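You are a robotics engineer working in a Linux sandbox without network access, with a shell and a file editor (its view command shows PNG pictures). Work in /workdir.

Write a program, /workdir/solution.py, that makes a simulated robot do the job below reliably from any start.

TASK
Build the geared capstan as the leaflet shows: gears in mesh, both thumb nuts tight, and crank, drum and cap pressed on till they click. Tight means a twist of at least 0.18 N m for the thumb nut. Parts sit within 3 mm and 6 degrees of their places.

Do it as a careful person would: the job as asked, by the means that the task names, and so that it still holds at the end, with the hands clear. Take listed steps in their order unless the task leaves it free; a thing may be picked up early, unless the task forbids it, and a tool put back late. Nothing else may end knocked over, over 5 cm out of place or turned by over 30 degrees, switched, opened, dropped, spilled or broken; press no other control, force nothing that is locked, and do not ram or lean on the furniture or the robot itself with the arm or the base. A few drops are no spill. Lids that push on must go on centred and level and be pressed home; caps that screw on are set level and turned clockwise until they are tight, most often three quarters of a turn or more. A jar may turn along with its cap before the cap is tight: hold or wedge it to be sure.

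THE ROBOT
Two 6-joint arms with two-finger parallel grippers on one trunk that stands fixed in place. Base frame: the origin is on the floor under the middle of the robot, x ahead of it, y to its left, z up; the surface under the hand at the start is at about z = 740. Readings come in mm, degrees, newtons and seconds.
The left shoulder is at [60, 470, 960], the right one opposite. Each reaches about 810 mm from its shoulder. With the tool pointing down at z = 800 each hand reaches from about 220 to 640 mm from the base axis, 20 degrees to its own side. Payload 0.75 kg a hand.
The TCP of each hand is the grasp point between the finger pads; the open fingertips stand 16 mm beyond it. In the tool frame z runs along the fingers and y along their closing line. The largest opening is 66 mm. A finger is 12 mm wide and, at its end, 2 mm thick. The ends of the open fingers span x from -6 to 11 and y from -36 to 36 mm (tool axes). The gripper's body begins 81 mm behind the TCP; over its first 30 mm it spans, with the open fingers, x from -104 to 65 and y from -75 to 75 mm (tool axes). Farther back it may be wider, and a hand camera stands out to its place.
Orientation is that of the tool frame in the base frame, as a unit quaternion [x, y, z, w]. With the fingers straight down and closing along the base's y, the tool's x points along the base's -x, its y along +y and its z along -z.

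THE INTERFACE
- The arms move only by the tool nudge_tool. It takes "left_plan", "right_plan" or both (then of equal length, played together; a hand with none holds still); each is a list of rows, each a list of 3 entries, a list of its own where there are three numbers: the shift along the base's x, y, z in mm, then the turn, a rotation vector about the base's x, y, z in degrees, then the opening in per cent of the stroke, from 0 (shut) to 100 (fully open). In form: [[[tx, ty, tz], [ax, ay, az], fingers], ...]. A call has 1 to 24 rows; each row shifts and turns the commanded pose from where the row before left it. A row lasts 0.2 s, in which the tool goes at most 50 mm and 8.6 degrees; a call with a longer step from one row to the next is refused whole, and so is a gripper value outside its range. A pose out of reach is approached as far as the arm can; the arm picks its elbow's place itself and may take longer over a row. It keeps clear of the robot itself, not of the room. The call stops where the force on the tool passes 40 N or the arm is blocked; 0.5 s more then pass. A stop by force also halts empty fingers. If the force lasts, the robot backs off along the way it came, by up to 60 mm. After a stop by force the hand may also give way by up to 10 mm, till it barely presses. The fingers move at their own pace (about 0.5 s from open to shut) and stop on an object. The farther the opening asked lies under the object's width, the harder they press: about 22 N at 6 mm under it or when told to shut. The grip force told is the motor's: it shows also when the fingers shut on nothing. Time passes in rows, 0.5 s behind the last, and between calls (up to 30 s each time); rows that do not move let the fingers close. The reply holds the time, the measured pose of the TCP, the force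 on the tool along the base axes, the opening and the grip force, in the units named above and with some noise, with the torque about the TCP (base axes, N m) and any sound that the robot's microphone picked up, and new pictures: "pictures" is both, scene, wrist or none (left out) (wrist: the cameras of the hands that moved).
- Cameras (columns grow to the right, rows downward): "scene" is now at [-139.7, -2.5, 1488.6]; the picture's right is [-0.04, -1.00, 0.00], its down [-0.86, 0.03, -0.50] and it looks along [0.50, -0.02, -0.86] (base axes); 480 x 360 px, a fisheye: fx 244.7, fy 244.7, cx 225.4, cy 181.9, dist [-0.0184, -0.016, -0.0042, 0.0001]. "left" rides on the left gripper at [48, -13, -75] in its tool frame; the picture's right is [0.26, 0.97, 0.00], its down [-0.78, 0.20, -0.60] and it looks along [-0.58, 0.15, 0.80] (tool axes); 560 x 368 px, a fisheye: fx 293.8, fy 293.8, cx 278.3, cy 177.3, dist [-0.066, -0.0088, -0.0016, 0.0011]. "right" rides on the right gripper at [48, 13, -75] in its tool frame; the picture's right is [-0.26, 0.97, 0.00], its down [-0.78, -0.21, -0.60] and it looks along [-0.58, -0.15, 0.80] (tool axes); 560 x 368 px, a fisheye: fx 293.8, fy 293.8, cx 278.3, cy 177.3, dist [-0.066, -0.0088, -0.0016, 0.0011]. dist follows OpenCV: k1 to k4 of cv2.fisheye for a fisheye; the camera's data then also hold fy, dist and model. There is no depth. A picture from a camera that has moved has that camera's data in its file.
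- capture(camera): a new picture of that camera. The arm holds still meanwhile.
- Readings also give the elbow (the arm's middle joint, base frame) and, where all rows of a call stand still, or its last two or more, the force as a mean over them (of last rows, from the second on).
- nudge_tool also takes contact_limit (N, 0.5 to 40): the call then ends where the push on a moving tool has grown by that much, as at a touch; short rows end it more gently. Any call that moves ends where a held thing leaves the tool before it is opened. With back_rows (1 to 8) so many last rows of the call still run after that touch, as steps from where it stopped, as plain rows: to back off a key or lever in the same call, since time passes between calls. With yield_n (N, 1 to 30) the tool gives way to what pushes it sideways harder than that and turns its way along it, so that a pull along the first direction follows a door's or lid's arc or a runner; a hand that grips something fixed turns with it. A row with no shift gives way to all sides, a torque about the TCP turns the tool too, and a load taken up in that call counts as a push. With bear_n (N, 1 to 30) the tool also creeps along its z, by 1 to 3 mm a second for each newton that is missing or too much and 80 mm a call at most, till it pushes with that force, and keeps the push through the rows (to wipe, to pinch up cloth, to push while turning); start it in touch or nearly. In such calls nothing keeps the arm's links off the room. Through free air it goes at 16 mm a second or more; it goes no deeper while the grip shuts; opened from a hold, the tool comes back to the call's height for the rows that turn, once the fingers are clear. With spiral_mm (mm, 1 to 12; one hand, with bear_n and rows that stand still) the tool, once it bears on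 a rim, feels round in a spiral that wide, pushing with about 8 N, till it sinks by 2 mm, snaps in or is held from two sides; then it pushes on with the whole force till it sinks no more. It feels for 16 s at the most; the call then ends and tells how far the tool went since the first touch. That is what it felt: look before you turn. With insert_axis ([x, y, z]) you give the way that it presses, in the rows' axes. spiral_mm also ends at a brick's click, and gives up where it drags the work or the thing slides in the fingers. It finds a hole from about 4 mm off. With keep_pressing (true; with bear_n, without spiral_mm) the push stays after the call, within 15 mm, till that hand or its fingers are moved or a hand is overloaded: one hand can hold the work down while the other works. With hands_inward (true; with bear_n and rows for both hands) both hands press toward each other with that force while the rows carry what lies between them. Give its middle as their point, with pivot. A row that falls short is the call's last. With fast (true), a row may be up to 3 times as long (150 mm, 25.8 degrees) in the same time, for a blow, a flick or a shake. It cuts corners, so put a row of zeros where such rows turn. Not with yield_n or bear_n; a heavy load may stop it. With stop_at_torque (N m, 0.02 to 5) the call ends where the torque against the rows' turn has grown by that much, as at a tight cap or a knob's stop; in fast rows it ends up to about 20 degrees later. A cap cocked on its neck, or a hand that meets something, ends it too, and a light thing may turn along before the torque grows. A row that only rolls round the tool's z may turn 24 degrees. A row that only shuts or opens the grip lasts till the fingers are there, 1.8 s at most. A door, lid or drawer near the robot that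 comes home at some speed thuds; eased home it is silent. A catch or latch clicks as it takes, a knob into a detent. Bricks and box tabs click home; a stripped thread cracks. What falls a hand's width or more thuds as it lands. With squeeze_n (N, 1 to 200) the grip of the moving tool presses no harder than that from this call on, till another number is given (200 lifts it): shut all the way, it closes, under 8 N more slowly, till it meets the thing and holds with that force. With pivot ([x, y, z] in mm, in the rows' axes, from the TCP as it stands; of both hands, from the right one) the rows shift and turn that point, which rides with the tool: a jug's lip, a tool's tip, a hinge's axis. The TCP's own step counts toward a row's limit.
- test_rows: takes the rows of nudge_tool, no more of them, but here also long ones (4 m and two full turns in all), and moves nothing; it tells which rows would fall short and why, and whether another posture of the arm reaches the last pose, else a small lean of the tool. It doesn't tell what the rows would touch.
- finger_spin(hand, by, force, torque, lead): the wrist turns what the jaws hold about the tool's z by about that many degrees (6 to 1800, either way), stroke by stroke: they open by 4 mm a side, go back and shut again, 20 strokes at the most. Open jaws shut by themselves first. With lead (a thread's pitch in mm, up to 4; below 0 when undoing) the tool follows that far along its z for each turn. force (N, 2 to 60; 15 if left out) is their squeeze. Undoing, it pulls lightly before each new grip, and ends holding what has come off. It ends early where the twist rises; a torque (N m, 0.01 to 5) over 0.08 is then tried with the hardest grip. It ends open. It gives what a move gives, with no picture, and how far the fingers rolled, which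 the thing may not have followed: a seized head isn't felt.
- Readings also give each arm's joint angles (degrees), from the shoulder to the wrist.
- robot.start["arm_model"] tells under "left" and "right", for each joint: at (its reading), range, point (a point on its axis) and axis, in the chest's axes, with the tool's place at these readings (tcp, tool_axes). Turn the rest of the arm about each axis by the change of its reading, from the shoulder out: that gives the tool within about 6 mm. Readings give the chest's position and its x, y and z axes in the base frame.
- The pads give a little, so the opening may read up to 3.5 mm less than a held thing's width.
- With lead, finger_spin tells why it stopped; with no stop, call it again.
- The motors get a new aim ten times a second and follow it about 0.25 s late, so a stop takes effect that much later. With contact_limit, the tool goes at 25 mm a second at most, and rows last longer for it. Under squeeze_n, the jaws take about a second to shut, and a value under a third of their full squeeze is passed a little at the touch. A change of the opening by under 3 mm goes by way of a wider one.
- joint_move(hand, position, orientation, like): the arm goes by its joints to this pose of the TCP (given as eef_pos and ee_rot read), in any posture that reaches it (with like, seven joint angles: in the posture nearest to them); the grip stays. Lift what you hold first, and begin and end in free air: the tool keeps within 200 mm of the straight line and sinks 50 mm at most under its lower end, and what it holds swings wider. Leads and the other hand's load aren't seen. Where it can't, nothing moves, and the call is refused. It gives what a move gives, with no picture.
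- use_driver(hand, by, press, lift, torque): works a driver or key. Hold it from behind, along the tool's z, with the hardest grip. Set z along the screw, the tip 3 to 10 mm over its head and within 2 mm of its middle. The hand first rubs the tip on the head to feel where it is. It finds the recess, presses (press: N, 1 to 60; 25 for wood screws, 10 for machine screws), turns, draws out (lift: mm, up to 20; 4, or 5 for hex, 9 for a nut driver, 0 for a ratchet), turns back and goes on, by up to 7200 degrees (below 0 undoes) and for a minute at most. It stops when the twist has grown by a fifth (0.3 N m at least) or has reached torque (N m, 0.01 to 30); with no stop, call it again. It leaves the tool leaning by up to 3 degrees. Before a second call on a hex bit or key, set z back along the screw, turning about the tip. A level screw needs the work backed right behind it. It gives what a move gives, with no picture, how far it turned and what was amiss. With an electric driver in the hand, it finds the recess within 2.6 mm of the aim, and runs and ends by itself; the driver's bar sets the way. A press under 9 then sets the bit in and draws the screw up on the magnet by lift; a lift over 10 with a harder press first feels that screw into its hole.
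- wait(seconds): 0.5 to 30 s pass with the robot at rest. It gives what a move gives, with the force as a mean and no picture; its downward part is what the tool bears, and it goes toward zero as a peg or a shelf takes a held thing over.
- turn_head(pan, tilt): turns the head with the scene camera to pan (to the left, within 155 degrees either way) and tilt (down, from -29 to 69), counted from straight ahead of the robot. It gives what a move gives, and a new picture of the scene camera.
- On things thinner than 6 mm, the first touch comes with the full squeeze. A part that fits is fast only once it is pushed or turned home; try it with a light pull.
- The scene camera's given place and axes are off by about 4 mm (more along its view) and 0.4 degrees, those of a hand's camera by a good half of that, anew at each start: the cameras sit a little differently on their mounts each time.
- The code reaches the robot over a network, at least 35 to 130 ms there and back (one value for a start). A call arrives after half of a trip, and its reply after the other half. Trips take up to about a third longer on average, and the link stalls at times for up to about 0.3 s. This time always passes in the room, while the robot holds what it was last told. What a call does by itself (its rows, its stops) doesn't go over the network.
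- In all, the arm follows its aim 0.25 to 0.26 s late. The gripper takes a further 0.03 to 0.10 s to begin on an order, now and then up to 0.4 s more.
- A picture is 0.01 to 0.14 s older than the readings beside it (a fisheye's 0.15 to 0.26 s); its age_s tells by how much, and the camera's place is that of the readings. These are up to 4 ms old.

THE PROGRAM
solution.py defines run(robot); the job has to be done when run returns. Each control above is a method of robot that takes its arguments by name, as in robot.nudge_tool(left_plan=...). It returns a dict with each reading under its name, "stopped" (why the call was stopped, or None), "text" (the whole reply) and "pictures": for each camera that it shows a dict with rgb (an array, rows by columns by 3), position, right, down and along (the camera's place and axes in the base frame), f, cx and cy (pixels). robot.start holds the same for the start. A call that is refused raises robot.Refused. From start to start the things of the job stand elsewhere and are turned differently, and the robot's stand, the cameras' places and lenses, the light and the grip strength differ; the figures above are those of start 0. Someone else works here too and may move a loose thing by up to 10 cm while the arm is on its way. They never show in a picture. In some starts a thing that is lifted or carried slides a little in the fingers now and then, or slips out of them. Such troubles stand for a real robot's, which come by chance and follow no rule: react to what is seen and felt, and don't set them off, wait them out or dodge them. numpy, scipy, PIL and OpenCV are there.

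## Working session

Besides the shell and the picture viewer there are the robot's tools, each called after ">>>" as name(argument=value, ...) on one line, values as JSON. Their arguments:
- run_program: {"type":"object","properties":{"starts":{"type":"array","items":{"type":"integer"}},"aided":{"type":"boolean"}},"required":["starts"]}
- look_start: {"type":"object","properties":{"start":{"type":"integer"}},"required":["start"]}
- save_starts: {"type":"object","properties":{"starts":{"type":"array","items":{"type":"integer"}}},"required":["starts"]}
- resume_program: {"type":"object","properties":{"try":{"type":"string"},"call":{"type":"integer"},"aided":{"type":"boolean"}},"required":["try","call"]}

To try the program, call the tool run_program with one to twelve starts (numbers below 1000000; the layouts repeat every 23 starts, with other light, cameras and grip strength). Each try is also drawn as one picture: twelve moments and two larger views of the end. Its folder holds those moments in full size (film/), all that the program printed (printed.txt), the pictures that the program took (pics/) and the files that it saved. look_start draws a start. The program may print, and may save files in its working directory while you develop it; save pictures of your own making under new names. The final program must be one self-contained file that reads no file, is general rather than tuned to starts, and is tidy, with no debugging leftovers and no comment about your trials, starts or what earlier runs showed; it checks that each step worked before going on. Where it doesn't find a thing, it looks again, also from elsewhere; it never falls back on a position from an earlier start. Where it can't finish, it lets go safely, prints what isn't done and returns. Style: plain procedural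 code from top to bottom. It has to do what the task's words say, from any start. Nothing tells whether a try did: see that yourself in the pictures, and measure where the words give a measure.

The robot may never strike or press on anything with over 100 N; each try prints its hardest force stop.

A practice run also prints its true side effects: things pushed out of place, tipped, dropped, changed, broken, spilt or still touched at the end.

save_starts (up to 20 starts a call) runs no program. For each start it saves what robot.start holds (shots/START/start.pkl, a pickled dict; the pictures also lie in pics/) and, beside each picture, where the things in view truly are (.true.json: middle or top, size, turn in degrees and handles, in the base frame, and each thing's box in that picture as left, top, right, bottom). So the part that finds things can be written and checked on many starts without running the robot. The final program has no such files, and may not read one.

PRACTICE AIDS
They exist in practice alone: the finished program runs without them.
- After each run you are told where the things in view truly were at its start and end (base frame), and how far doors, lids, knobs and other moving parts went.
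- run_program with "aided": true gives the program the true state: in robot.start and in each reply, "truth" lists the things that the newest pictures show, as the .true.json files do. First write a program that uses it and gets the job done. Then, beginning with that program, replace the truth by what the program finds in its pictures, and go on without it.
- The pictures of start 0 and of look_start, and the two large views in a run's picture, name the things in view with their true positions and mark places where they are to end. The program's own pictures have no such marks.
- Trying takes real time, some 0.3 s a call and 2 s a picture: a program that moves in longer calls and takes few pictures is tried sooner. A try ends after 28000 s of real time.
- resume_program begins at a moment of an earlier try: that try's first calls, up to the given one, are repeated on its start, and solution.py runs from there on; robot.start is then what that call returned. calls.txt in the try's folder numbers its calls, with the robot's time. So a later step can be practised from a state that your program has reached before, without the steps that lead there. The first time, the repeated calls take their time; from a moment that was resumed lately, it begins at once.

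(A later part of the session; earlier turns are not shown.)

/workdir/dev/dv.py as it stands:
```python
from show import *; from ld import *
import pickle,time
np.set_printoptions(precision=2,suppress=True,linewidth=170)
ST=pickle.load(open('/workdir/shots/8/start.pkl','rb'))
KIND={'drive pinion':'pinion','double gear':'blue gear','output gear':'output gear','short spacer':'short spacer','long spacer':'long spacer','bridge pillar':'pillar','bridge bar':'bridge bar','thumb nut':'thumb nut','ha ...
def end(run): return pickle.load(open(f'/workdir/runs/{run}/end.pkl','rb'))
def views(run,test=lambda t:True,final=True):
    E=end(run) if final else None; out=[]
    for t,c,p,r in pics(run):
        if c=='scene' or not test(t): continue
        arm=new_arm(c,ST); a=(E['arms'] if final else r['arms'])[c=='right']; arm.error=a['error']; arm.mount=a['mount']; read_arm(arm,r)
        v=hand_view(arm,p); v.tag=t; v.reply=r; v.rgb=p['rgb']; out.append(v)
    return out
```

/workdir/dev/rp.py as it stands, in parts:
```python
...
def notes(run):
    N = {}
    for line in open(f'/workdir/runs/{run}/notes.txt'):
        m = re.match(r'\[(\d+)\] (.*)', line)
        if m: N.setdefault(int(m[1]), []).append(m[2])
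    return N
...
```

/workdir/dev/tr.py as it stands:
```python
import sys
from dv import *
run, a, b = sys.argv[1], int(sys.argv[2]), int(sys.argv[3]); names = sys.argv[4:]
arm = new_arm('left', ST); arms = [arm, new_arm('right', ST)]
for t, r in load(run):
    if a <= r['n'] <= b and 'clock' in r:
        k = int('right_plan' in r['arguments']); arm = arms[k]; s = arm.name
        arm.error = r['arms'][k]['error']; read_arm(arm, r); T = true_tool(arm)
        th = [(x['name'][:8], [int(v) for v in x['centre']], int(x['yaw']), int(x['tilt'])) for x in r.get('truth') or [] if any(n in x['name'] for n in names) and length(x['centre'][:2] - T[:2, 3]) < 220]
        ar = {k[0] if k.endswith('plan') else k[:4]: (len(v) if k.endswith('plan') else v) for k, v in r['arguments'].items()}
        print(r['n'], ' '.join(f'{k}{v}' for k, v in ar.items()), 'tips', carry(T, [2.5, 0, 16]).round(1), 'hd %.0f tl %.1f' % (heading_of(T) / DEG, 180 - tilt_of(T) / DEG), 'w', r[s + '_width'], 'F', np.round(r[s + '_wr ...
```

>>> run_program(starts=[941,932,1171,1156,1154,1161,1169,1164,1163,1166], aided=true)

```text
start 941: the program ran to its end; ended at 1258 s after 721 calls; force stops 0; side effects: none; picture: runs/050_start941/film.png
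truly, at the start (base frame, mm): drive pinion middle [439.0, 416.0, 766.0], turned -139.0 degrees; double gear middle [638.0, 293.0, 750.0], turned -97.0 degrees; double gear middle [634.0, -34.0, 750.0], turned -173.0 degrees; output gear middle [313.0, -73.0, 755.0], turned 151.0 degrees; short spacer middle [408.0, 3.0, 745.0], turned 122.0 degrees; long spacer middle [350.0, 156.0, 751.0], turned 2.0 degrees; bridge pillar middle [303.0, 281.0, 757.0], turned 81.0 degrees; bridge bar middle [399.0, 184.0, 744.0], turned 91.0 degrees; thumb nut middle [632.0, -253.0, 747.0], turned 5.0 degrees; thumb nut middle [593.0, -153.0, 747.0], turned 82.0 degrees; hand crank middle [499.0, -98.0, 754.0], turned -46.0 degrees; capstan drum middle [400.0, -189.0, 763.0], turned -67.0 degrees; drum cap middle [365.0, 2.0, 748.0], turned 59.0 degrees; launch motor middle [320.0, -311.0, 750.0], turned -96.0 degrees; launch battery middle [395.0, -320.0, 750.0], turned -86.0 degrees; capstan bedplate middle [495.0, 150.0, 775.0], turned -90.0 degrees
truly, at the end (base frame, mm): double gear middle [478.0, 183.0, 762.0], turned -176.0 degrees; double gear middle [471.0, 148.0, 773.0], turned -108.0 degrees; output gear middle [464.0, 112.0, 789.0], turned 81.0 degrees; long spacer middle [464.0, 112.0, 763.0], turned -89.0 degrees; bridge pillar middle [455.0, 67.0, 769.0], turned 135.0 degrees; bridge bar middle [474.0, 166.0, 790.0], turned 79.0 degrees; thumb nut middle [455.0, 67.0, 802.0], turned -57.0 degrees; thumb nut middle [493.0, 263.0, 802.0], turned -20.0 degrees; hand crank middle [484.0, 218.0, 812.0], turned -108.0 degrees; capstan drum middle [464.0, 112.0, 820.0], turned -117.0 degrees; drum cap middle [464.0, 112.0, 844.0], turned -31.0 degrees; steering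 servo middle [315.0, -400.0, 753.0], turned -82.0 degrees; trim weight middle [395.0, -415.0, 748.0], turned -95.0 degrees; launch motor middle [320.0, -311.0, 750.0], turned -96.0 degrees; main deck middle [345.0, -585.0, 758.0], turned -88.0 degrees; launch battery middle [395.0, -320.0, 750.0], turned -86.0 degrees
built

start 932: the program ran to its end; ended at 1297 s after 720 calls; force stops 0; side effects: none; picture: runs/050_start932/film.png
truly, at the start (base frame, mm): drive pinion middle [405.0, 324.0, 766.0], turned 120.0 degrees; double gear middle [342.0, 482.0, 750.0], turned 79.0 degrees; double gear middle [522.0, -232.0, 750.0], turned 74.0 degrees; output gear middle [606.0, 119.0, 755.0], turned 105.0 degrees; short spacer middle [588.0, 178.0, 745.0], turned -19.0 degrees; long spacer middle [594.0, 470.0, 751.0], turned 0.0 degrees; bridge pillar middle [347.0, 362.0, 757.0], turned 111.0 degrees; bridge pillar middle [368.0, 36.0, 757.0], turned -100.0 degrees; bridge bar middle [320.0, 194.0, 744.0], turned -84.0 degrees; thumb nut middle [348.0, -155.0, 747.0], turned -56.0 degrees; thumb nut middle [365.0, -10.0, 747.0], turned -176.0 degrees; hand crank middle [415.0, -85.0, 754.0], turned 180.0 degrees; capstan drum middle [370.0, -259.0, 763.0], turned -104.0 degrees; drum cap middle [574.0, -31.0, 748.0], turned -4.0 degrees; capstan bedplate middle [445.0, 100.0, 775.0], turned -90.0 degrees; launch battery middle [345.0, -370.0, 750.0], turned -86.0 degrees
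truly, at the end (base frame, mm): double gear middle [424.0, 141.0, 762.0], turned -58.0 degrees; double gear middle [418.0, 105.0, 773.0], turned 88.0 degrees; output gear middle [412.0, 70.0, 789.0], turned 3.0 degrees; bridge pillar middle [405.0, 25.0, 769.0], turned 170.0 degrees; bridge bar middle [421.0, 124.0, 790.0], turned -99.0 degrees; thumb nut middle [405.0, 24.0, 802.0], turned -161.0 degrees; thumb nut middle [437.0, 222.0, 802.0], turned 14.0 degrees; hand crank middle [429.0, 176.0, 812.0], turned 116.0 degrees; capstan drum middle [412.0, 70.0, 820.0], turned -133.0 degrees; drum cap middle [413.0, 70.0, 844.0], turned -3.0 degrees; steering servo middle [265.0, -450.0, 753.0], turned -82.0 degrees; launch motor middle [271.0, -360.0, 750.0], turned -96.0 degrees; trim weight middle [345.0, -465.0, 748.0], turned -95.0 degrees; launch battery middle [345.0, -370.0, 750.0], turned -86.0 degrees; deck bollard middle [440.0, -450.0, 750.0], turned -90.0 degrees; deck bollard middle [440.0, -370.0, 750.0], turned -90.0 degrees
built

start 1171: the program ran to its end; ended at 1338 s after 762 calls; force stops 0; side effects: none; picture: runs/050_start1171/film.png
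truly, at the start (base frame, mm): drive pinion middle [439.0, 416.0, 766.0], turned -139.0 degrees; double gear middle [638.0, 293.0, 750.0], turned -97.0 degrees; double gear middle [634.0, -34.0, 750.0], turned -173.0 degrees; output gear middle [313.0, -73.0, 755.0], turned 151.0 degrees; short spacer middle [408.0, 3.0, 745.0], turned 122.0 degrees; long spacer middle [350.0, 156.0, 751.0], turned 2.0 degrees; bridge pillar middle [303.0, 281.0, 757.0], turned 81.0 degrees; bridge bar middle [399.0, 184.0, 744.0], turned 91.0 degrees; thumb nut middle [632.0, -253.0, 747.0], turned 5.0 degrees; thumb nut middle [593.0, -153.0, 747.0], turned 82.0 degrees; hand crank middle [499.0, -98.0, 754.0], turned -46.0 degrees; capstan drum middle [400.0, -189.0, 763.0], turned -67.0 degrees; drum cap middle [365.0, 2.0, 748.0], turned 59.0 degrees; capstan bedplate middle [495.0, 150.0, 775.0], turned -90.0 degrees; launch motor middle [320.0, -311.0, 750.0], turned -96.0 degrees; launch battery middle [395.0, -320.0, 750.0], turned -86.0 degrees
truly, at the end (base frame, mm): double gear middle [474.0, 180.0, 762.0], turned 147.0 degrees; double gear middle [466.0, 145.0, 773.0], turned -139.0 degrees; output gear middle [458.0, 109.0, 789.0], turned 81.0 degrees; bridge pillar middle [448.0, 65.0, 769.0], turned 145.0 degrees; bridge bar middle [469.0, 163.0, 790.0], turned 78.0 degrees; thumb nut middle [491.0, 260.0, 802.0], turned -59.0 degrees; thumb nut middle [448.0, 65.0, 802.0], turned 1.0 degrees; hand crank middle [481.0, 215.0, 812.0], turned -109.0 degrees; capstan drum middle [458.0, 109.0, 820.0], turned -118.0 degrees; drum cap middle [458.0, 109.0, 844.0], turned -33.0 degrees; steering servo middle [315.0, -400.0, 753.0], turned -82.0 degrees; trim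 weight middle [395.0, -415.0, 748.0], turned -95.0 degrees; launch motor middle [320.0, -311.0, 750.0], turned -96.0 degrees; main deck middle [345.0, -585.0, 758.0], turned -88.0 degrees; launch battery middle [395.0, -320.0, 750.0], turned -86.0 degrees; deck bollard middle [490.0, -400.0, 750.0], turned -90.0 degrees
Setback: the thumb nut is not where it was.
built

start 1156: the program ran to its end; ended at 1304 s after 746 calls; force stops 0; side effects: none; picture: runs/050_start1156/film.png
truly, at the start (base frame, mm): drive pinion middle [565.0, 445.0, 766.0], turned -111.0 degrees; double gear middle [387.0, 557.0, 750.0], turned 18.0 degrees; double gear middle [674.0, 244.0, 750.0], turned 24.0 degrees; output gear middle [586.0, -147.0, 755.0], turned 128.0 degrees; long spacer middle [614.0, 383.0, 751.0], turned -173.0 degrees; bridge pillar middle [473.0, 307.0, 757.0], turned -90.0 degrees; bridge pillar middle [710.0, 331.0, 757.0], turned -18.0 degrees; bridge bar middle [413.0, 228.0, 744.0], turned 92.0 degrees; thumb nut middle [425.0, -202.0, 747.0], turned -110.0 degrees; thumb nut middle [589.0, -30.0, 747.0], turned 77.0 degrees; hand crank middle [647.0, 51.0, 754.0], turned 4.0 degrees; capstan drum middle [453.0, -29.0, 763.0], turned 129.0 degrees; drum cap middle [654.0, -54.0, 748.0], turned -131.0 degrees; capstan bedplate middle [545.0, 200.0, 775.0], turned -90.0 degrees; launch motor middle [370.0, -261.0, 750.0], turned -96.0 degrees; launch battery middle [445.0, -270.0, 750.0], turned -86.0 degrees
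truly, at the end (base frame, mm): double gear middle [526.0, 225.0, 762.0], turned -136.0 degrees; double gear middle [519.0, 190.0, 773.0], turned -101.0 degrees; output gear middle [513.0, 154.0, 789.0], turned 68.0 degrees; long spacer middle [513.0, 154.0, 763.0], turned 57.0 degrees; bridge pillar middle [505.0, 109.0, 769.0], turned -169.0 degrees; bridge bar middle [522.0, 208.0, 790.0], turned -100.0 degrees; thumb nut middle [505.0, 109.0, 802.0], turned -134.0 degrees; thumb nut middle [540.0, 306.0, 802.0], turned -48.0 degrees; hand crank middle [532.0, 261.0, 812.0], turned -5.0 degrees; capstan drum middle [513.0, 154.0, 820.0], turned 65.0 degrees; drum cap middle [513.0, 154.0, 844.0], turned -148.0 degrees; steering servo middle [365.0, -350.0, 753.0], turned -82.0 degrees; main deck middle [395.0, -535.0, 758.0], turned -88.0 degrees; trim weight middle [445.0, -365.0, 748.0], turned -95.0 degrees; launch motor middle [370.0, -261.0, 750.0], turned -96.0 degrees; launch battery middle [445.0, -270.0, 750.0], turned -86.0 degrees
built

start 1154: the program ran to its end; ended at 1441 s after 815 calls; force stops 0; side effects: none; picture: runs/050_start1154/film.png
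truly, at the start (base frame, mm): drive pinion middle [582.0, 219.0, 766.0], turned 122.0 degrees; double gear middle [602.0, 315.0, 750.0], turned -180.0 degrees; double gear middle [341.0, -26.0, 750.0], turned 30.0 degrees; output gear middle [386.0, -118.0, 755.0], turned 180.0 degrees; short spacer middle [284.0, -11.0, 745.0], turned 88.0 degrees; long spacer middle [392.0, 397.0, 751.0], turned 93.0 degrees; bridge pillar middle [653.0, 330.0, 757.0], turned 171.0 degrees; bridge pillar middle [424.0, 283.0, 757.0], turned 30.0 degrees; bridge bar middle [294.0, 141.0, 744.0], turned -119.0 degrees; thumb nut middle [598.0, 28.0, 747.0], turned 23.0 degrees; thumb nut middle [445.0, -191.0, 747.0], turned -62.0 degrees; hand crank middle [280.0, -226.0, 754.0], turned -15.0 degrees; capstan drum middle [517.0, -100.0, 763.0], turned 34.0 degrees; drum cap middle [329.0, -108.0, 748.0], turned -100.0 degrees; capstan bedplate middle [445.0, 100.0, 775.0], turned -90.0 degrees
truly, at the end (base frame, mm): drive pinion middle [433.0, 174.0, 778.0], turned 8.0 degrees; double gear middle [427.0, 139.0, 762.0], turned -94.0 degrees; double gear middle [420.0, 103.0, 773.0], turned -146.0 degrees; output gear middle [414.0, 68.0, 789.0], turned 115.0 degrees; bridge pillar middle [405.0, 23.0, 769.0], turned 40.0 degrees; bridge bar middle [423.0, 122.0, 790.0], turned 79.0 degrees; thumb nut middle [442.0, 219.0, 802.0], turned 178.0 degrees; thumb nut middle [405.0, 23.0, 802.0], turned -156.0 degrees; hand crank middle [433.0, 174.0, 812.0], turned -11.0 degrees; capstan drum middle [414.0, 68.0, 820.0], turned -47.0 degrees; drum cap middle [414.0, 68.0, 844.0], turned -167.0 degrees; steering servo middle [265.0, -450.0, 753.0], turned -82.0 degrees; launch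 motor middle [270.0, -361.0, 750.0], turned -96.0 degrees; trim weight middle [345.0, -465.0, 748.0], turned -95.0 degrees; launch battery middle [345.0, -370.0, 750.0], turned -86.0 degrees; deck bollard middle [440.0, -450.0, 750.0], turned -90.0 degrees
Setback: the thumb nut has slipped out of the fingers.
Setback: the crank is not where it was.
built

start 1161: the program ran to its end; ended at 1276 s after 726 calls; force stops 0; side effects: none; picture: runs/050_start1161/film.png
truly, at the start (base frame, mm): drive pinion middle [551.0, 285.0, 766.0], turned -87.0 degrees; double gear middle [643.0, 286.0, 750.0], turned 70.0 degrees; double gear middle [613.0, 25.0, 750.0], turned 27.0 degrees; output gear middle [562.0, -154.0, 755.0], turned 154.0 degrees; short spacer middle [456.0, 447.0, 745.0], turned -138.0 degrees; long spacer middle [319.0, 327.0, 751.0], turned 18.0 degrees; bridge pillar middle [395.0, 141.0, 757.0], turned -171.0 degrees; bridge pillar middle [300.0, 402.0, 757.0], turned -149.0 degrees; bridge bar middle [330.0, 95.0, 744.0], turned -96.0 degrees; thumb nut middle [498.0, -66.0, 747.0], turned 51.0 degrees; thumb nut middle [350.0, -166.0, 747.0], turned -90.0 degrees; hand crank middle [431.0, -272.0, 754.0], turned -180.0 degrees; capstan drum middle [403.0, -184.0, 763.0], turned -114.0 degrees; drum cap middle [393.0, 21.0, 748.0], turned 46.0 degrees; capstan bedplate middle [495.0, 100.0, 775.0], turned -90.0 degrees; launch motor middle [321.0, -360.0, 750.0], turned -96.0 degrees
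truly, at the end (base frame, mm): double gear middle [472.0, 149.0, 762.0], turned -63.0 degrees; double gear middle [461.0, 115.0, 773.0], turned -173.0 degrees; output gear middle [450.0, 80.0, 789.0], turned 103.0 degrees; bridge pillar middle [435.0, 37.0, 769.0], turned 72.0 degrees; bridge bar middle [466.0, 133.0, 790.0], turned -108.0 degrees; thumb nut middle [497.0, 227.0, 802.0], turned -78.0 degrees; thumb nut middle [436.0, 37.0, 802.0], turned 175.0 degrees; hand crank middle [482.0, 183.0, 812.0], turned 108.0 degrees; capstan drum middle [450.0, 80.0, 820.0], turned 172.0 degrees; drum cap middle [450.0, 80.0, 844.0], turned -81.0 degrees; steering servo middle [315.0, -450.0, 753.0], turned -82.0 degrees; launch motor middle [321.0, -360.0, 750.0], turned -96.0 degrees; trim weight middle [395.0, -465.0, 748.0], turned -95.0 degrees; launch battery middle [395.0, -370.0, 750.0], turned -86.0 degrees; main deck middle [345.0, -635.0, 758.0], turned -88.0 degrees; deck bollard middle [490.0, -450.0, 750.0], turned -90.0 degrees
Setback: the long spacer is not where it was.
built

start 1169: the program ran to its end; ended at 1760 s after 998 calls; force stops 0; side effects: none; picture: runs/050_start1169/film.png
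truly, at the start (base frame, mm): drive pinion middle [606.0, 60.0, 766.0], turned -40.0 degrees; double gear middle [323.0, 493.0, 750.0], turned 48.0 degrees; double gear middle [513.0, -163.0, 750.0], turned 58.0 degrees; output gear middle [397.0, -271.0, 755.0], turned 144.0 degrees; short spacer middle [510.0, 293.0, 745.0], turned -82.0 degrees; long spacer middle [386.0, 75.0, 751.0], turned 35.0 degrees; bridge pillar middle [595.0, 287.0, 757.0], turned -129.0 degrees; bridge pillar middle [423.0, 26.0, 757.0], turned 66.0 degrees; bridge bar middle [355.0, 227.0, 744.0], turned 72.0 degrees; thumb nut middle [313.0, 49.0, 747.0], turned 111.0 degrees; thumb nut middle [338.0, -78.0, 747.0], turned -24.0 degrees; hand crank middle [524.0, -313.0, 754.0], turned -81.0 degrees; capstan drum middle [415.0, -174.0, 763.0], turned -99.0 degrees; drum cap middle [310.0, -246.0, 748.0], turned -160.0 degrees; capstan bedplate middle [495.0, 100.0, 775.0], turned -90.0 degrees; launch motor middle [320.0, -361.0, 750.0], turned -96.0 degrees
truly, at the end (base frame, mm): drive pinion middle [496.0, 141.0, 778.0], turned -55.0 degrees; double gear middle [476.0, 111.0, 762.0], turned -114.0 degrees; double gear middle [456.0, 81.0, 773.0], turned -8.0 degrees; output gear middle [436.0, 51.0, 789.0], turned 44.0 degrees; bridge pillar middle [411.0, 13.0, 769.0], turned 61.0 degrees; bridge bar middle [467.0, 97.0, 790.0], turned -124.0 degrees; thumb nut middle [522.0, 179.0, 802.0], turned -17.0 degrees; thumb nut middle [411.0, 13.0, 802.0], turned -173.0 degrees; hand crank middle [496.0, 141.0, 812.0], turned -74.0 degrees; capstan drum middle [436.0, 51.0, 820.0], turned -162.0 degrees; drum cap middle [436.0, 51.0, 844.0], turned 135.0 degrees; steering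 servo middle [315.0, -450.0, 753.0], turned -82.0 degrees; launch motor middle [320.0, -361.0, 750.0], turned -96.0 degrees; trim weight middle [395.0, -465.0, 748.0], turned -95.0 degrees; launch battery middle [395.0, -370.0, 750.0], turned -86.0 degrees; main deck middle [345.0, -635.0, 758.0], turned -88.0 degrees
Setback: the short spacer does not go down to its seat.
Setback: the short spacer does not go down to its seat.
Setback: the pillar does not go down to its seat.
Setback: the pillar does not go down to its seat.
Setback: the bedplate is not where it was.
Setback: the bedplate is not where it was.
built

start 1164: the program crashed; ended at 592 s after 349 calls; force stops 0; side effects: none; picture: runs/050_start1164/film.png
truly, at the start (base frame, mm): drive pinion middle [594.0, 349.0, 766.0], turned -159.0 degrees; double gear middle [556.0, 164.0, 750.0], turned -29.0 degrees; double gear middle [598.0, -313.0, 750.0], turned -55.0 degrees; output gear middle [490.0, -275.0, 755.0], turned -77.0 degrees; short spacer middle [485.0, 294.0, 745.0], turned -26.0 degrees; bridge pillar middle [441.0, 337.0, 757.0], turned -69.0 degrees; bridge pillar middle [510.0, 507.0, 757.0], turned -49.0 degrees; bridge bar middle [305.0, 158.0, 744.0], turned 107.0 degrees; thumb nut middle [346.0, -84.0, 747.0], turned -134.0 degrees; thumb nut middle [385.0, -239.0, 747.0], turned -56.0 degrees; hand crank middle [591.0, -1.0, 754.0], turned -116.0 degrees; capstan drum middle [314.0, -259.0, 763.0], turned -111.0 degrees; drum cap middle [357.0, -162.0, 748.0], turned -34.0 degrees; capstan bedplate middle [445.0, 100.0, 775.0], turned -90.0 degrees; launch battery middle [345.0, -370.0, 750.0], turned -86.0 degrees; deck bollard middle [440.0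, -370.0, 750.0], turned -90.0 degrees
truly, at the end (base frame, mm): drive pinion middle [439.0, 169.0, 778.0], turned 93.0 degrees; double gear middle [433.0, 133.0, 762.0], turned -118.0 degrees; double gear middle [428.0, 97.0, 773.0], turned -101.0 degrees; output gear middle [422.0, 62.0, 789.0], turned -112.0 degrees; long spacer middle [422.0, 62.0, 763.0], turned -82.0 degrees; bridge pillar middle [446.0, 214.0, 769.0], turned 172.0 degrees; bridge pillar middle [415.0, 17.0, 769.0], turned 173.0 degrees; bridge bar middle [481.0, 225.0, 757.0], turned 85.0 degrees; thumb nut middle [346.0, -84.0, 747.0], turned -134.0 degrees; thumb nut middle [385.0, -239.0, 747.0], turned -56.0 degrees; hand crank middle [591.0, -1.0, 754.0], turned -116.0 degrees; capstan drum middle [314.0, -259.0, 763.0], turned -111.0 degrees; drum cap middle [357.0, -162.0, 748.0], turned -34.0 degrees; capstan bedplate middle [431.0, 115.0, 775.0], turned -99.0 degrees; steering servo middle [265.0, -450.0, 753.0], turned -82.0 degrees; launch motor middle [270.0, -361.0, 750.0], turned -96.0 degrees
Setback: the bridge bar is not seen on its pin.
Traceback (most recent call last):
  File "solution.py", line 2235, in run
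    fit_part(job, name, y, tip, seat)
    ~~~~~~~~^^^^^^^^^^^^^^^^^^^^^^^^^
  File "solution.py", line 2114, in fit_part
    persist(job, do_step, next_part(job, name), step)
    ~~~~~~~^^^^^^^^^^^^^^^^^^^^^^^^^^^^^^^^^^^^^^^^^^
  File "solution.py", line 2065, in persist
    return work(job, attempt > 0, *arguments)
  File "solution.py", line 2102, in do_step
    if not look_at_pin(job, part, step):
           ~~~~~~~~~~~^^^^^^^^^^^^^^^^^
  File "solution.py", line 1999, in look_at_pin
    part.seat = measure_on_pin(job, view, part, step)
                ~~~~~~~~~~~~~~^^^^^^^^^^^^^^^^^^^^^^^
  File "solution.py", line 1242, in measure_on_pin
    cover, layers = cover_for(job, view, part), edge_layers(view, 1)
                    ~~~~~~~~~^^^^^^^^^^^^^^^^^
  File "solution.py", line 1087, in cover_for
    and length(other.frame[:2, 3] - thing.frame[:2, 3]) < 200]
                                    ~~~~~~~~~~~^^^^^^^
TypeError: 'NoneType' object is not subscriptable

start 1163: the program ran to its end; ended at 1473 s after 845 calls; force stops 0; side effects: none; picture: runs/050_start1163/film.png
truly, at the start (base frame, mm): drive pinion middle [554.0, 95.0, 766.0], turned -169.0 degrees; double gear middle [265.0, 190.0, 750.0], turned -146.0 degrees; double gear middle [535.0, -209.0, 750.0], turned -10.0 degrees; output gear middle [392.0, -79.0, 755.0], turned -114.0 degrees; short spacer middle [558.0, 378.0, 745.0], turned 10.0 degrees; long spacer middle [419.0, 313.0, 751.0], turned -5.0 degrees; bridge pillar middle [525.0, 179.0, 757.0], turned -117.0 degrees; bridge pillar middle [457.0, 349.0, 757.0], turned 6.0 degrees; bridge bar middle [307.0, 9.0, 744.0], turned 91.0 degrees; thumb nut middle [563.0, 47.0, 747.0], turned 177.0 degrees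; thumb nut middle [358.0, -156.0, 747.0], turned 94.0 degrees; hand crank middle [548.0, -121.0, 754.0], turned 100.0 degrees; capstan drum middle [361.0, -259.0, 763.0], turned -79.0 degrees; drum cap middle [412.0, -150.0, 748.0], turned -142.0 degrees; capstan bedplate middle [445.0, 100.0, 775.0], turned -90.0 degrees; launch battery middle [345.0, -370.0, 750.0], turned -86.0 degrees
truly, at the end (base frame, mm): drive pinion middle [431.0, 173.0, 778.0], turned 39.0 degrees; double gear middle [424.0, 137.0, 762.0], turned 130.0 degrees; double gear middle [418.0, 102.0, 773.0], turned -139.0 degrees; output gear middle [411.0, 67.0, 789.0], turned -37.0 degrees; bridge pillar middle [402.0, 22.0, 769.0], turned 111.0 degrees; bridge bar middle [421.0, 121.0, 790.0], turned 79.0 degrees; thumb nut middle [440.0, 218.0, 802.0], turned -29.0 degrees; thumb nut middle [402.0, 22.0, 802.0], turned 9.0 degrees; hand crank middle [431.0, 173.0, 812.0], turned 18.0 degrees; capstan drum middle [411.0, 67.0, 820.0], turned -127.0 degrees; drum cap middle [411.0, 67.0, 844.0], turned 152.0 degrees; steering servo middle [265.0, -450.0, 753.0], turned -82.0 degrees; launch motor middle [270.0, -361.0, 750.0], turned -96.0 degrees; trim weight middle [345.0, -465.0, 748.0], turned -95.0 degrees; launch battery middle [345.0, -370.0, 750.0], turned -86.0 degrees; deck bollard middle [440.0, -450.0, 750.0], turned -90.0 degrees
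Setback: the yellow gear is not where it was.
built

start 1166: the program ran to its end; ended at 1292 s after 761 calls; force stops 0; side effects: none; picture: runs/050_start1166/film.png
truly, at the start (base frame, mm): drive pinion middle [386.0, 273.0, 766.0], turned -55.0 degrees; double gear middle [298.0, 458.0, 750.0], turned -129.0 degrees; double gear middle [422.0, -137.0, 750.0], turned 66.0 degrees; output gear middle [598.0, -203.0, 755.0], turned 85.0 degrees; short spacer middle [251.0, 340.0, 745.0], turned -56.0 degrees; long spacer middle [594.0, 287.0, 751.0], turned 152.0 degrees; bridge pillar middle [452.0, 388.0, 757.0], turned 136.0 degrees; bridge pillar middle [371.0, 178.0, 757.0], turned 89.0 degrees; bridge bar middle [252.0, 87.0, 744.0], turned -96.0 degrees; thumb nut middle [427.0, -282.0, 747.0], turned 39.0 degrees; thumb nut middle [320.0, -5.0, 747.0], turned -115.0 degrees; hand crank middle [564.0, 111.0, 754.0], turned 134.0 degrees; capstan drum middle [333.0, -84.0, 763.0], turned -122.0 degrees; drum cap middle [540.0, -24.0, 748.0], turned -20.0 degrees; capstan bedplate middle [445.0, 100.0, 775.0], turned -90.0 degrees; launch motor middle [270.0, -361.0, 750.0], turned -96.0 degrees
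truly, at the end (base frame, mm): drive pinion middle [430.0, 170.0, 778.0], turned -169.0 degrees; double gear middle [424.0, 135.0, 762.0], turned 99.0 degrees; double gear middle [418.0, 99.0, 773.0], turned -92.0 degrees; output gear middle [412.0, 64.0, 789.0], turned 46.0 degrees; bridge pillar middle [405.0, 19.0, 769.0], turned 1.0 degrees; bridge bar middle [421.0, 118.0, 790.0], turned -99.0 degrees; thumb nut middle [405.0, 18.0, 802.0], turned -10.0 degrees; thumb nut middle [438.0, 216.0, 802.0], turned 160.0 degrees; hand crank middle [430.0, 170.0, 812.0], turned 72.0 degrees; capstan drum middle [412.0, 64.0, 820.0], turned 174.0 degrees; drum cap middle [412.0, 64.0, 844.0], turned -79.0 degrees; steering servo middle [265.0, -450.0, 753.0], turned -82.0 degrees; launch motor middle [270.0, -361.0, 750.0], turned -96.0 degrees; trim weight middle [345.0, -465.0, 748.0], turned -95.0 degrees; launch battery middle [345.0, -370.0, 750.0], turned -86.0 degrees; deck bollard middle [440.0, -450.0, 750.0], turned -90.0 degrees
Setback: the short spacer is not where it was.
built
```

```bash
cd /workdir/dev && awk '{m=substr($1,2,length($1)-2)+0; if (m>=312) print}' ../runs/050_start1164/notes.txt | cut -c1-170; python3 tr.py 050_start1164 318 349 "bridge bar" bedplate | cut -c1-220
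```

```text
[313] plate 0.93 0.88 373.19 [-0.53  0.31 -0.82 -0.04 -0.06 -0.49]
[313] on pin pillar 0.99 137.38 [-0.17  0.21 -0.02]
[313] ===== bridge bar 543.9
[313] checkpoint
[315] hover bridge bar 0.94 0.89 [ 1.86  0.09 -0.87]
[318] at grasp bridge bar 0.34 0.18 [ 7.97 -1.81 -0.86] [-0.71  0.46 -0.5   0.1   0.06 -0.1 ]
[320] at grasp bridge bar 0.32 0.18 [ 0.19 -0.36 -0.3 ] [ 0.16 -0.82  1.06  0.08  0.06 -0.11]
[321] width 29.6
[324] held bridge bar 0.18 [-0.04 -0.33 -1.62 -0.03 -0.47 -0.78]
[324] plate 1.0 0.77 283.88 [ 0.73 -0.68  0.62 -0.03 -0.01 -0.14]
[334] seek t 568.5 [-0.81  2.7  65.69] F [-9.8, -1.5, 8.4] M [0.13, 0.25, 0.59] w 32.0  []
[335] slide t 569.5 [ 5.17 14.04 52.47] F [-2.7, -4.4, 7.8] M [0.17, 0.23, 0.25] w 29.6  []
[336] slide t 570.4 [ 6.38 13.27 52.26] F [-3.1, -2.5, 17.8] M [0.26, 0.5, 0.22] w 29.6  []
[337] slide t 573.0 [ 6.44 12.86 50.86] F [-7.6, 1.2, 10.9] M [0.05, -0.1, 0.4] w 29.6  []
[338] slide t 575.5 [ 6.55 11.69 48.06] F [-0.7, -5.3, 11.3] M [0.03, -0.06, 0.49] w 29.6  []
[339] slide t 576.5 [ 6.33 11.68 48.06] F [-3.1, -3.1, 11.8] M [0.03, 0.1, 0.23] w 29.6  []
[344] plate 0.73 0.7 441.42 [ 0.17  0.75  0.15  0.14  0.01 -0.13]
[344] on pin bridge bar 0.22 735.68 [ 1.1  -0.04  0.07]
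[344] on pin bridge bar 0.27 818.18 [ 1.    0.45 16.44]
[344] SETBACK the bridge bar is not seen on its pin
[347] plate 0.81 0.78 653.42 [ 0.2   0.01 -0.04 -0.01 -0.01  0.08]
[349] plate 0.78 0.73 577.49 [-0.3  -0.23  0.09 -0.11 -0.1  -0.15]
318 l1 pictwrist tips [298.8 157.6 741.5] hd -73 tl 0.1 w 49.9 F [-1  0  4] ('bridge b', [282, 252, 744], 108, 0) ('capstan ', [430, 115, 775], -99, 0) 
319 l1 tips [307.3 154.9 741.9] hd -73 tl 0.1 w 49.9 F [-6  4  3] ('bridge b', [282, 252, 744], 108, 0) ('capstan ', [430, 115, 775], -99, 0) 
320 l1 pictwrist tips [307.6 154.5 742.2] hd -73 tl 0.1 w 49.9 F [-5  6  3] ('bridge b', [282, 252, 744], 108, 0) ('capstan ', [430, 115, 775], -99, 0) 
321 l2 tips [307.7 154.4 742.2] hd -73 tl 0.1 w 29.6 F [-4  3  5] ('bridge b', [283, 252, 744], 108, 0) ('capstan ', [430, 115, 775], -99, 0) 
322 l4 tips [306.9 154.7 770.7] hd -73 tl 0.2 w 29.6 F [ 0 -1 -7] ('bridge b', [283, 251, 760], 107, 8) ('capstan ', [430, 115, 775], -99, 0) 
323 l10 tips [414.1 112.  829.9] hd -98 tl 1.5 w 30.0 F [-15  10   1] ('bridge b', [427, 211, 796], 86, 21) ('capstan ', [430, 115, 775], -99, 0) 
324 l1 pictwrist tips [414.2 112.  829.8] hd -98 tl 1.5 w 30.0 F [-15  11   2] ('bridge b', [427, 211, 796], 86, 21) ('capstan ', [430, 115, 775], -99, 0) 
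325 l4 tips [419.3 106.4 818.4] hd -100 tl 1.0 w 31.2 F [-16   9   6] ('bridge b', [428, 210, 802], 89, 11) ('capstan ', [431, 115, 775], -99, 0) 
326 l1 tips [420.8 106.2 814.8] hd -101 tl 0.4 w 31.6 F [-7 -1  6] ('bridge b', [428, 211, 804], 90, 8) ('capstan ', [431, 115, 775], -99, 0) 
327 l1 tips [420.9 106.5 814.3] hd -101 tl 0.9 w 32.0 F [-14   4   5] ('bridge b', [428, 211, 804], 90, 7) ('capstan ', [431, 115, 775], -99, 0) 
328 l1 tips [421.2 108.2 813.1] hd -101 tl 0.7 w 32.0 F [  4 -13  -1] ('bridge b', [428, 213, 804], 90, 7) ('capstan ', [431, 115, 775], -99, 0) 
329 l1 tips [421.6 108.6 813.1] hd -101 tl 0.8 w 32.0 F [-11  -1   4] ('bridge b', [428, 214, 804], 90, 7) ('capstan ', [431, 115, 775], -99, 0) 
330 l1 tips [422.2 109.3 813.2] hd -101 tl 0.7 w 32.0 F [-16   5   3] ('bridge b', [428, 214, 804], 91, 7) ('capstan ', [431, 115, 775], -99, 0) 
331 l1 tips [422.3 109.4 813.2] hd -100 tl 0.7 w 32.0 F [-15   4   5] ('bridge b', [428, 214, 804], 91, 7) ('capstan ', [431, 115, 775], -99, 0) 
332 l1 tips [422.4 109.5 812.9] hd -101 tl 1.1 w 32.0 F [-16   4   5] ('bridge b', [428, 215, 804], 91, 6) ('capstan ', [431, 115, 775], -99, 0) 
333 l1 tips [422.7 110.1 812.1] hd -101 tl 0.8 w 32.0 F [  1 -13   0] ('bridge b', [428, 215, 805], 91, 6) ('capstan ', [431, 115, 775], -99, 0) 
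334 l2 tips [423.4 114.1 806.7] hd -100 tl 1.5 w 32.0 F [-10  -2   8] ('bridge b', [428, 220, 808], 91, 3) ('capstan ', [431, 115, 775], -99, 0) 
335 l2 tips [431.1 124.4 793.5] hd -100 tl 1.5 w 29.6 F [-3 -4  8] ('bridge b', [455, 224, 817], 80, 12) ('capstan ', [431, 115, 775], -99, 0) 
336 l2 tips [432.2 123.4 793.3] hd -100 tl 1.3 w 29.6 F [-3 -2 18] ('bridge b', [454, 224, 817], 81, 12) ('capstan ', [431, 115, 775], -99, 0) 
337 l10 tips [432.1 123.  791.9] hd -100 tl 1.3 w 29.6 F [-8  1 11] ('bridge b', [454, 223, 817], 81, 12) ('capstan ', [431, 115, 775], -99, 0) 
338 l10 tips [432.1 121.9 789.1] hd -100 tl 1.4 w 29.6 F [-1 -5 11] ('bridge b', [454, 222, 817], 81, 12) ('capstan ', [431, 115, 775], -99, 0) 
339 l2 tips [431.8 121.9 789.1] hd -100 tl 1.4 w 29.6 F [-3 -3 12] ('bridge b', [454, 222, 817], 81, 12) ('capstan ', [431, 115, 775], -99, 0) 
340 l1 tips [431.7 121.9 789.2] hd -100 tl 1.4 w 29.6 F [-12   2   7] ('bridge b', [454, 222, 817], 81, 12) ('capstan ', [431, 115, 775], -99, 0) 
341 l2 tips [448.9 141.5 785.2] hd -99 tl 2.8 w 42.9 F [ 1 -1  2] ('bridge b', [481, 225, 757], 85, 175) ('capstan ', [431, 115, 775], -99, 0) 
342 l4 tips [450.2 139.6 828.1] hd -100 tl 2.6 w 42.9 F [ 0  0 -4] ('bridge b', [481, 225, 757], 85, 175) ('capstan ', [431, 115, 775], -99, 0) 
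343 l3 tips [423.6 109.2 830.3] hd -99 tl 0.4 w 49.9 F [0 0 4] ('bridge b', [481, 225, 757], 85, 175) ('capstan ', [431, 115, 775], -99, 0) 
344 l1 pictwrist tips [424.1 110.4 830. ] hd -99 tl 0.4 w 49.9 F [0 0 4] ('bridge b', [481, 225, 757], 85, 175) ('capstan ', [431, 115, 775], -99, 0) 
345 l8 tips [423.2 110.1 890.6] hd -99 tl 0.2 w 49.9 F [ 1 -1 -6] ('bridge b', [481, 225, 757], 85, 175) ('capstan ', [431, 115, 775], -99, 0) 
346 l14 tips [388.5 115.6 878.6] hd -14 tl 0.5 w 65.9 F [ 9 -9  0] ('bridge b', [481, 225, 757], 85, 175) ('capstan ', [431, 115, 775], -99, 0) 
347 l1 pictwrist tips [388.5 115.7 878.6] hd -14 tl 0.5 w 65.9 F [10 -9 -2] ('bridge b', [481, 225, 757], 85, 175) ('capstan ', [431, 115, 775], -99, 0) 
348 l14 tips [425.7 114.  830.7] hd -100 tl 0.4 w 49.9 F [-2  0  2] ('bridge b', [481, 225, 757], 85, 175) ('capstan ', [431, 115, 775], -99, 0) 
349 l1 pictwrist tips [425.5 114.  830.5] hd -100 tl 0.3 w 49.9 F [-2  1  3] ('bridge b', [481, 225, 757], 85, 175) ('capstan ', [431, 115, 775], -99, 0) 
```

```bash
cd /workdir/dev && grep -n -E "SETBACK|=====|two plates|drag" ../runs/050_start1169/notes.txt | cut -c1-150
```

```text
33:[65] drag 23.76 [-63.19  26.21   0.  ]
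41:[86] dragging [ 6.35  8.47 -1.16] 5.5
42:[92] two plates [(np.float64(0.35128018730992583), np.float64(147.6214756458965)), (np.float64(0.188897013792989), np.float64(85.6688959987242))]
46:[92] ===== short spacer 220.7
60:[110] SETBACK the short spacer does not go down to its seat
76:[143] SETBACK the short spacer does not go down to its seat
93:[178] ===== long spacer 371.0
112:[203] ===== pinion 412.9
133:[250] ===== blue gear 480.1
149:[276] ===== yellow gear 524.5
167:[316] ===== output gear 591.8
184:[358] ===== pillar 658.3
200:[382] ===== pillar 692.0
215:[406] SETBACK the pillar does not go down to its seat
231:[435] SETBACK the pillar does not go down to its seat
249:[468] ===== bridge bar 841.6
263:[495] ===== thumb nut 882.3
311:[647] ===== thumb nut 1154.7
327:[676] SETBACK the bedplate is not where it was
345:[702] two plates [(np.float64(0.9293373825230972), np.float64(353.7651168532204)), (np.float64(0.8663370910468025), np.float64(298.23580213491164)
351:[712] two plates [(np.float64(0.964963179230307), np.float64(1273.7459112780882)), (np.float64(0.9724895142273986), np.float64(935.615711706536))]
374:[813] two plates [(np.float64(0.15907925075935964), np.float64(228.1368682446201)), (np.float64(0.1268838943713491), np.float64(200.77605406048497
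376:[813] SETBACK the bedplate is not where it was
377:[816] two plates [(np.float64(0.19843260434404333), np.float64(177.4831992010617)), (np.float64(0.15914533048682067), np.float64(165.5881895066788
379:[816] two plates [(np.float64(0.2564269177727525), np.float64(233.3325474935192)), (np.float64(0.203304523349695), np.float64(178.42921476370134))
398:[870] ===== crank 1544.3
414:[909] ===== drum 1612.5
431:[952] ===== cap 1682.9
```

```bash
cd /workdir/dev && python3 tr.py 050_start1164 313 318 "bridge bar" | cut -c1-200; cat > fs.py <<'EOF'
import re, glob, collections, numpy as np, sys
D = collections.defaultdict(list)
for f in sorted(glob.glob('/workdir/runs/0[345]*/notes.txt')):
    run = f.split('/')[3]
    if run[:3] in ('030','031','032'): continue
    for line in open(f):
        m = re.match(r'\[(\d+)\] (at grasp|held|hover) (.*?) (\d\.\d+) ?(\d\.\d+)?', line)
        if m: D[m[2], m[3]].append((float(m[4]), float(m[5] or -1), run[1:3]+'_'+run[9:], m[1]))
for k in sorted(D):
    if k[0] == 'hover': continue
    v = sorted(D[k]); a = np.array([x[0] for x in v])
    print(k, len(v), 'p10 %.2f p50 %.2f'%tuple(np.percentile(a,[10,50])), ' '.join(f'{x[0]}/{x[1]}@{x[2]}:{x[3]}' if x[1]>=0 else f'{x[0]}@{x[2]}:{x[3]}' for x in v[:5]))
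EOF
python3 fs.py
```

```text
313 l1 pictwrist tips [407.1  12.2 803.3] hd -99 tl 0.6 w 27.7 F [ 1 -1 -6] ('bridge b', [305, 158, 744], 107, 0) 
314 l17 tips [298.4 157.1 783.9] hd -73 tl 0.2 w 49.9 F [ 0 -1  3] ('bridge b', [305, 158, 744], 107, 0) 
315 l1 pictwrist tips [298.7 157.1 782.8] hd -73 tl 0.1 w 49.9 F [1 0 3] ('bridge b', [305, 158, 744], 107, 0) 
316 l1 tips [299.3 157.4 763.6] hd -73 tl 0.1 w 49.9 F [ 1 -1  4] ('bridge b', [293, 207, 745], 108, 0) 
317 l3 tips [298.8 157.5 741.8] hd -73 tl 0.1 w 49.9 F [0 0 3] ('bridge b', [282, 252, 744], 108, 0) 
318 l1 pictwrist tips [298.8 157.6 741.5] hd -73 tl 0.1 w 49.9 F [-1  0  4] ('bridge b', [282, 252, 744], 108, 0) 
('at grasp', 'blue gear') 70 p10 0.60 p50 0.63 0.55/0.35@50_1154:173 0.57/0.53@33_469:171 0.58/0.48@33_461:178 0.58/0.49@49_921:147 0.59/0.38@33_464:163
('at grasp', 'bridge bar') 51 p10 0.86 p50 0.91 0.32/0.18@50_1164:320 0.34/0.18@50_1164:318 0.84/0.74@35_477:364 0.86/0.4@38_471:341 0.86/0.72@50_941:330
('at grasp', 'cap') 95 p10 0.41 p50 0.59 0.12/0.11@33_467:685 0.2/0.14@33_464:775 0.2/0.14@50_1154:784 0.22/0.11@38_471:762 0.23/0.17@38_464:714
('at grasp', 'crank') 93 p10 0.84 p50 0.90 0.79/0.42@33_466:626 0.82/0.73@49_936:603 0.83/0.64@49_929:647 0.83/0.66@35_473:728 0.83/0.69@49_929:666
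('at grasp', 'drum') 95 p10 0.85 p50 0.90 0.8/0.72@49_921:733 0.81/0.76@33_461:742 0.82/0.79@33_465:665 0.82/0.8@33_467:623 0.82/0.8@50_1154:746
('at grasp', 'long spacer') 54 p10 0.71 p50 0.84 0.53/0.22@33_462:102 0.66/0.28@50_1163:103 0.67/0.25@33_471:113 0.68/0.51@49_933:107 0.69/0.22@33_460:107
('at grasp', 'nut on edge') 13 p10 0.66 p50 0.77 0.59/0.25@35_481:394 0.66/0.62@34_463:172 0.68/0.46@34_463:83 0.68/0.49@34_471:91 0.7/0.66@35_481:594
('at grasp', 'output gear') 105 p10 0.72 p50 0.79 0.68/0.64@50_1154:233 0.69/0.67@33_471:253 0.69/0.67@50_1154:218 0.7/0.63@35_480:280 0.7/0.65@49_921:285
('at grasp', 'pillar') 120 p10 0.80 p50 0.87 0.7/0.25@49_932:394 0.7/0.25@50_932:291 0.71/0.3@35_472:305 0.73/0.48@49_936:278 0.75/0.6@50_1164:270
('at grasp', 'pinion') 65 p10 0.79 p50 0.86 0.67/0.58@38_479:145 0.75/0.69@33_463:133 0.76/0.72@50_1164:132 0.78/0.7@49_936:131 0.78/0.74@49_934:139
('at grasp', 'short spacer') 62 p10 0.76 p50 0.83 0.7/0.55@33_461:97 0.72/0.51@49_924:80 0.73/0.5@38_464:81 0.74/0.36@50_1171:85 0.75/0.55@35_472:103
('at grasp', 'thumb nut') 207 p10 0.64 p50 0.76 0.37/0.31@33_463:565 0.39/0.33@33_471:407 0.42/0.08@38_464:333 0.42/0.14@50_1171:526 0.45/0.13@50_1154:367
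('at grasp', 'upturned nut') 14 p10 0.37 p50 0.57 0.34/0.17@34_471:158 0.37/0.13@35_481:576 0.37/0.16@34_471:156 0.44/0.17@35_481:375 0.55/0.09@34_463:153
('at grasp', 'yellow gear') 109 p10 0.57 p50 0.63 0.27/0.2@49_941:229 0.29/0.26@38_481:207 0.34/0.26@35_481:212 0.34/0.27@49_941:208 0.35/0.28@35_481:215
('held', 'blue gear') 68 p10 0.62 p50 0.65 0.59@33_466:160 0.6@50_1161:177 0.61@49_921:151 0.62@33_460:196 0.62@33_467:146
('held', 'bridge bar') 49 p10 0.84 p50 0.89 0.18@50_1164:324 0.78@33_469:342 0.82@38_481:334 0.83@49_924:323 0.83@50_1154:325
('held', 'cap') 86 p10 0.73 p50 0.89 0.17@38_471:774 0.21@38_471:767 0.37@35_473:807 0.45@49_929:727 0.56@35_475:672
('held', 'crank') 92 p10 0.83 p50 0.88 0.76@49_926:679 0.77@50_1156:633 0.8@50_1166:655 0.81@33_466:630 0.81@49_924:636
('held', 'drum') 92 p10 0.77 p50 0.85 0.7@50_1154:765 0.73@33_469:710 0.74@35_478:741 0.74@50_1163:788 0.74@50_1171:735
('held', 'long spacer') 53 p10 0.68 p50 0.77 0.62@38_481:131 0.65@35_463:114 0.65@50_941:125 0.66@49_939:127 0.68@33_460:111
('held', 'output gear') 102 p10 0.79 p50 0.84 0.48@35_473:298 0.62@35_474:237 0.7@50_1163:336 0.77@35_477:274 0.77@49_921:290
('held', 'pillar') 119 p10 0.70 p50 0.82 0.58@50_1154:260 0.62@38_471:299 0.62@50_1163:391 0.63@50_1156:255 0.64@33_469:318
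('held', 'pinion') 65 p10 0.80 p50 0.84 0.48@49_939:149 0.64@33_469:152 0.75@50_1169:238 0.76@49_939:166 0.77@50_932:147
('held', 'short spacer') 63 p10 0.71 p50 0.80 0.62@35_474:89 0.64@50_1169:135 0.67@35_472:90 0.69@50_1164:89 0.7@38_471:95
('held', 'thumb nut') 277 p10 0.77 p50 0.84 0.42@49_924:344 0.61@50_1171:534 0.64@33_471:419 0.65@38_464:337 0.67@38_471:532
('held', 'yellow gear') 102 p10 0.62 p50 0.67 0.47@38_471:208 0.48@35_473:210 0.48@35_474:199 0.48@35_481:220 0.55@50_1163:281
```

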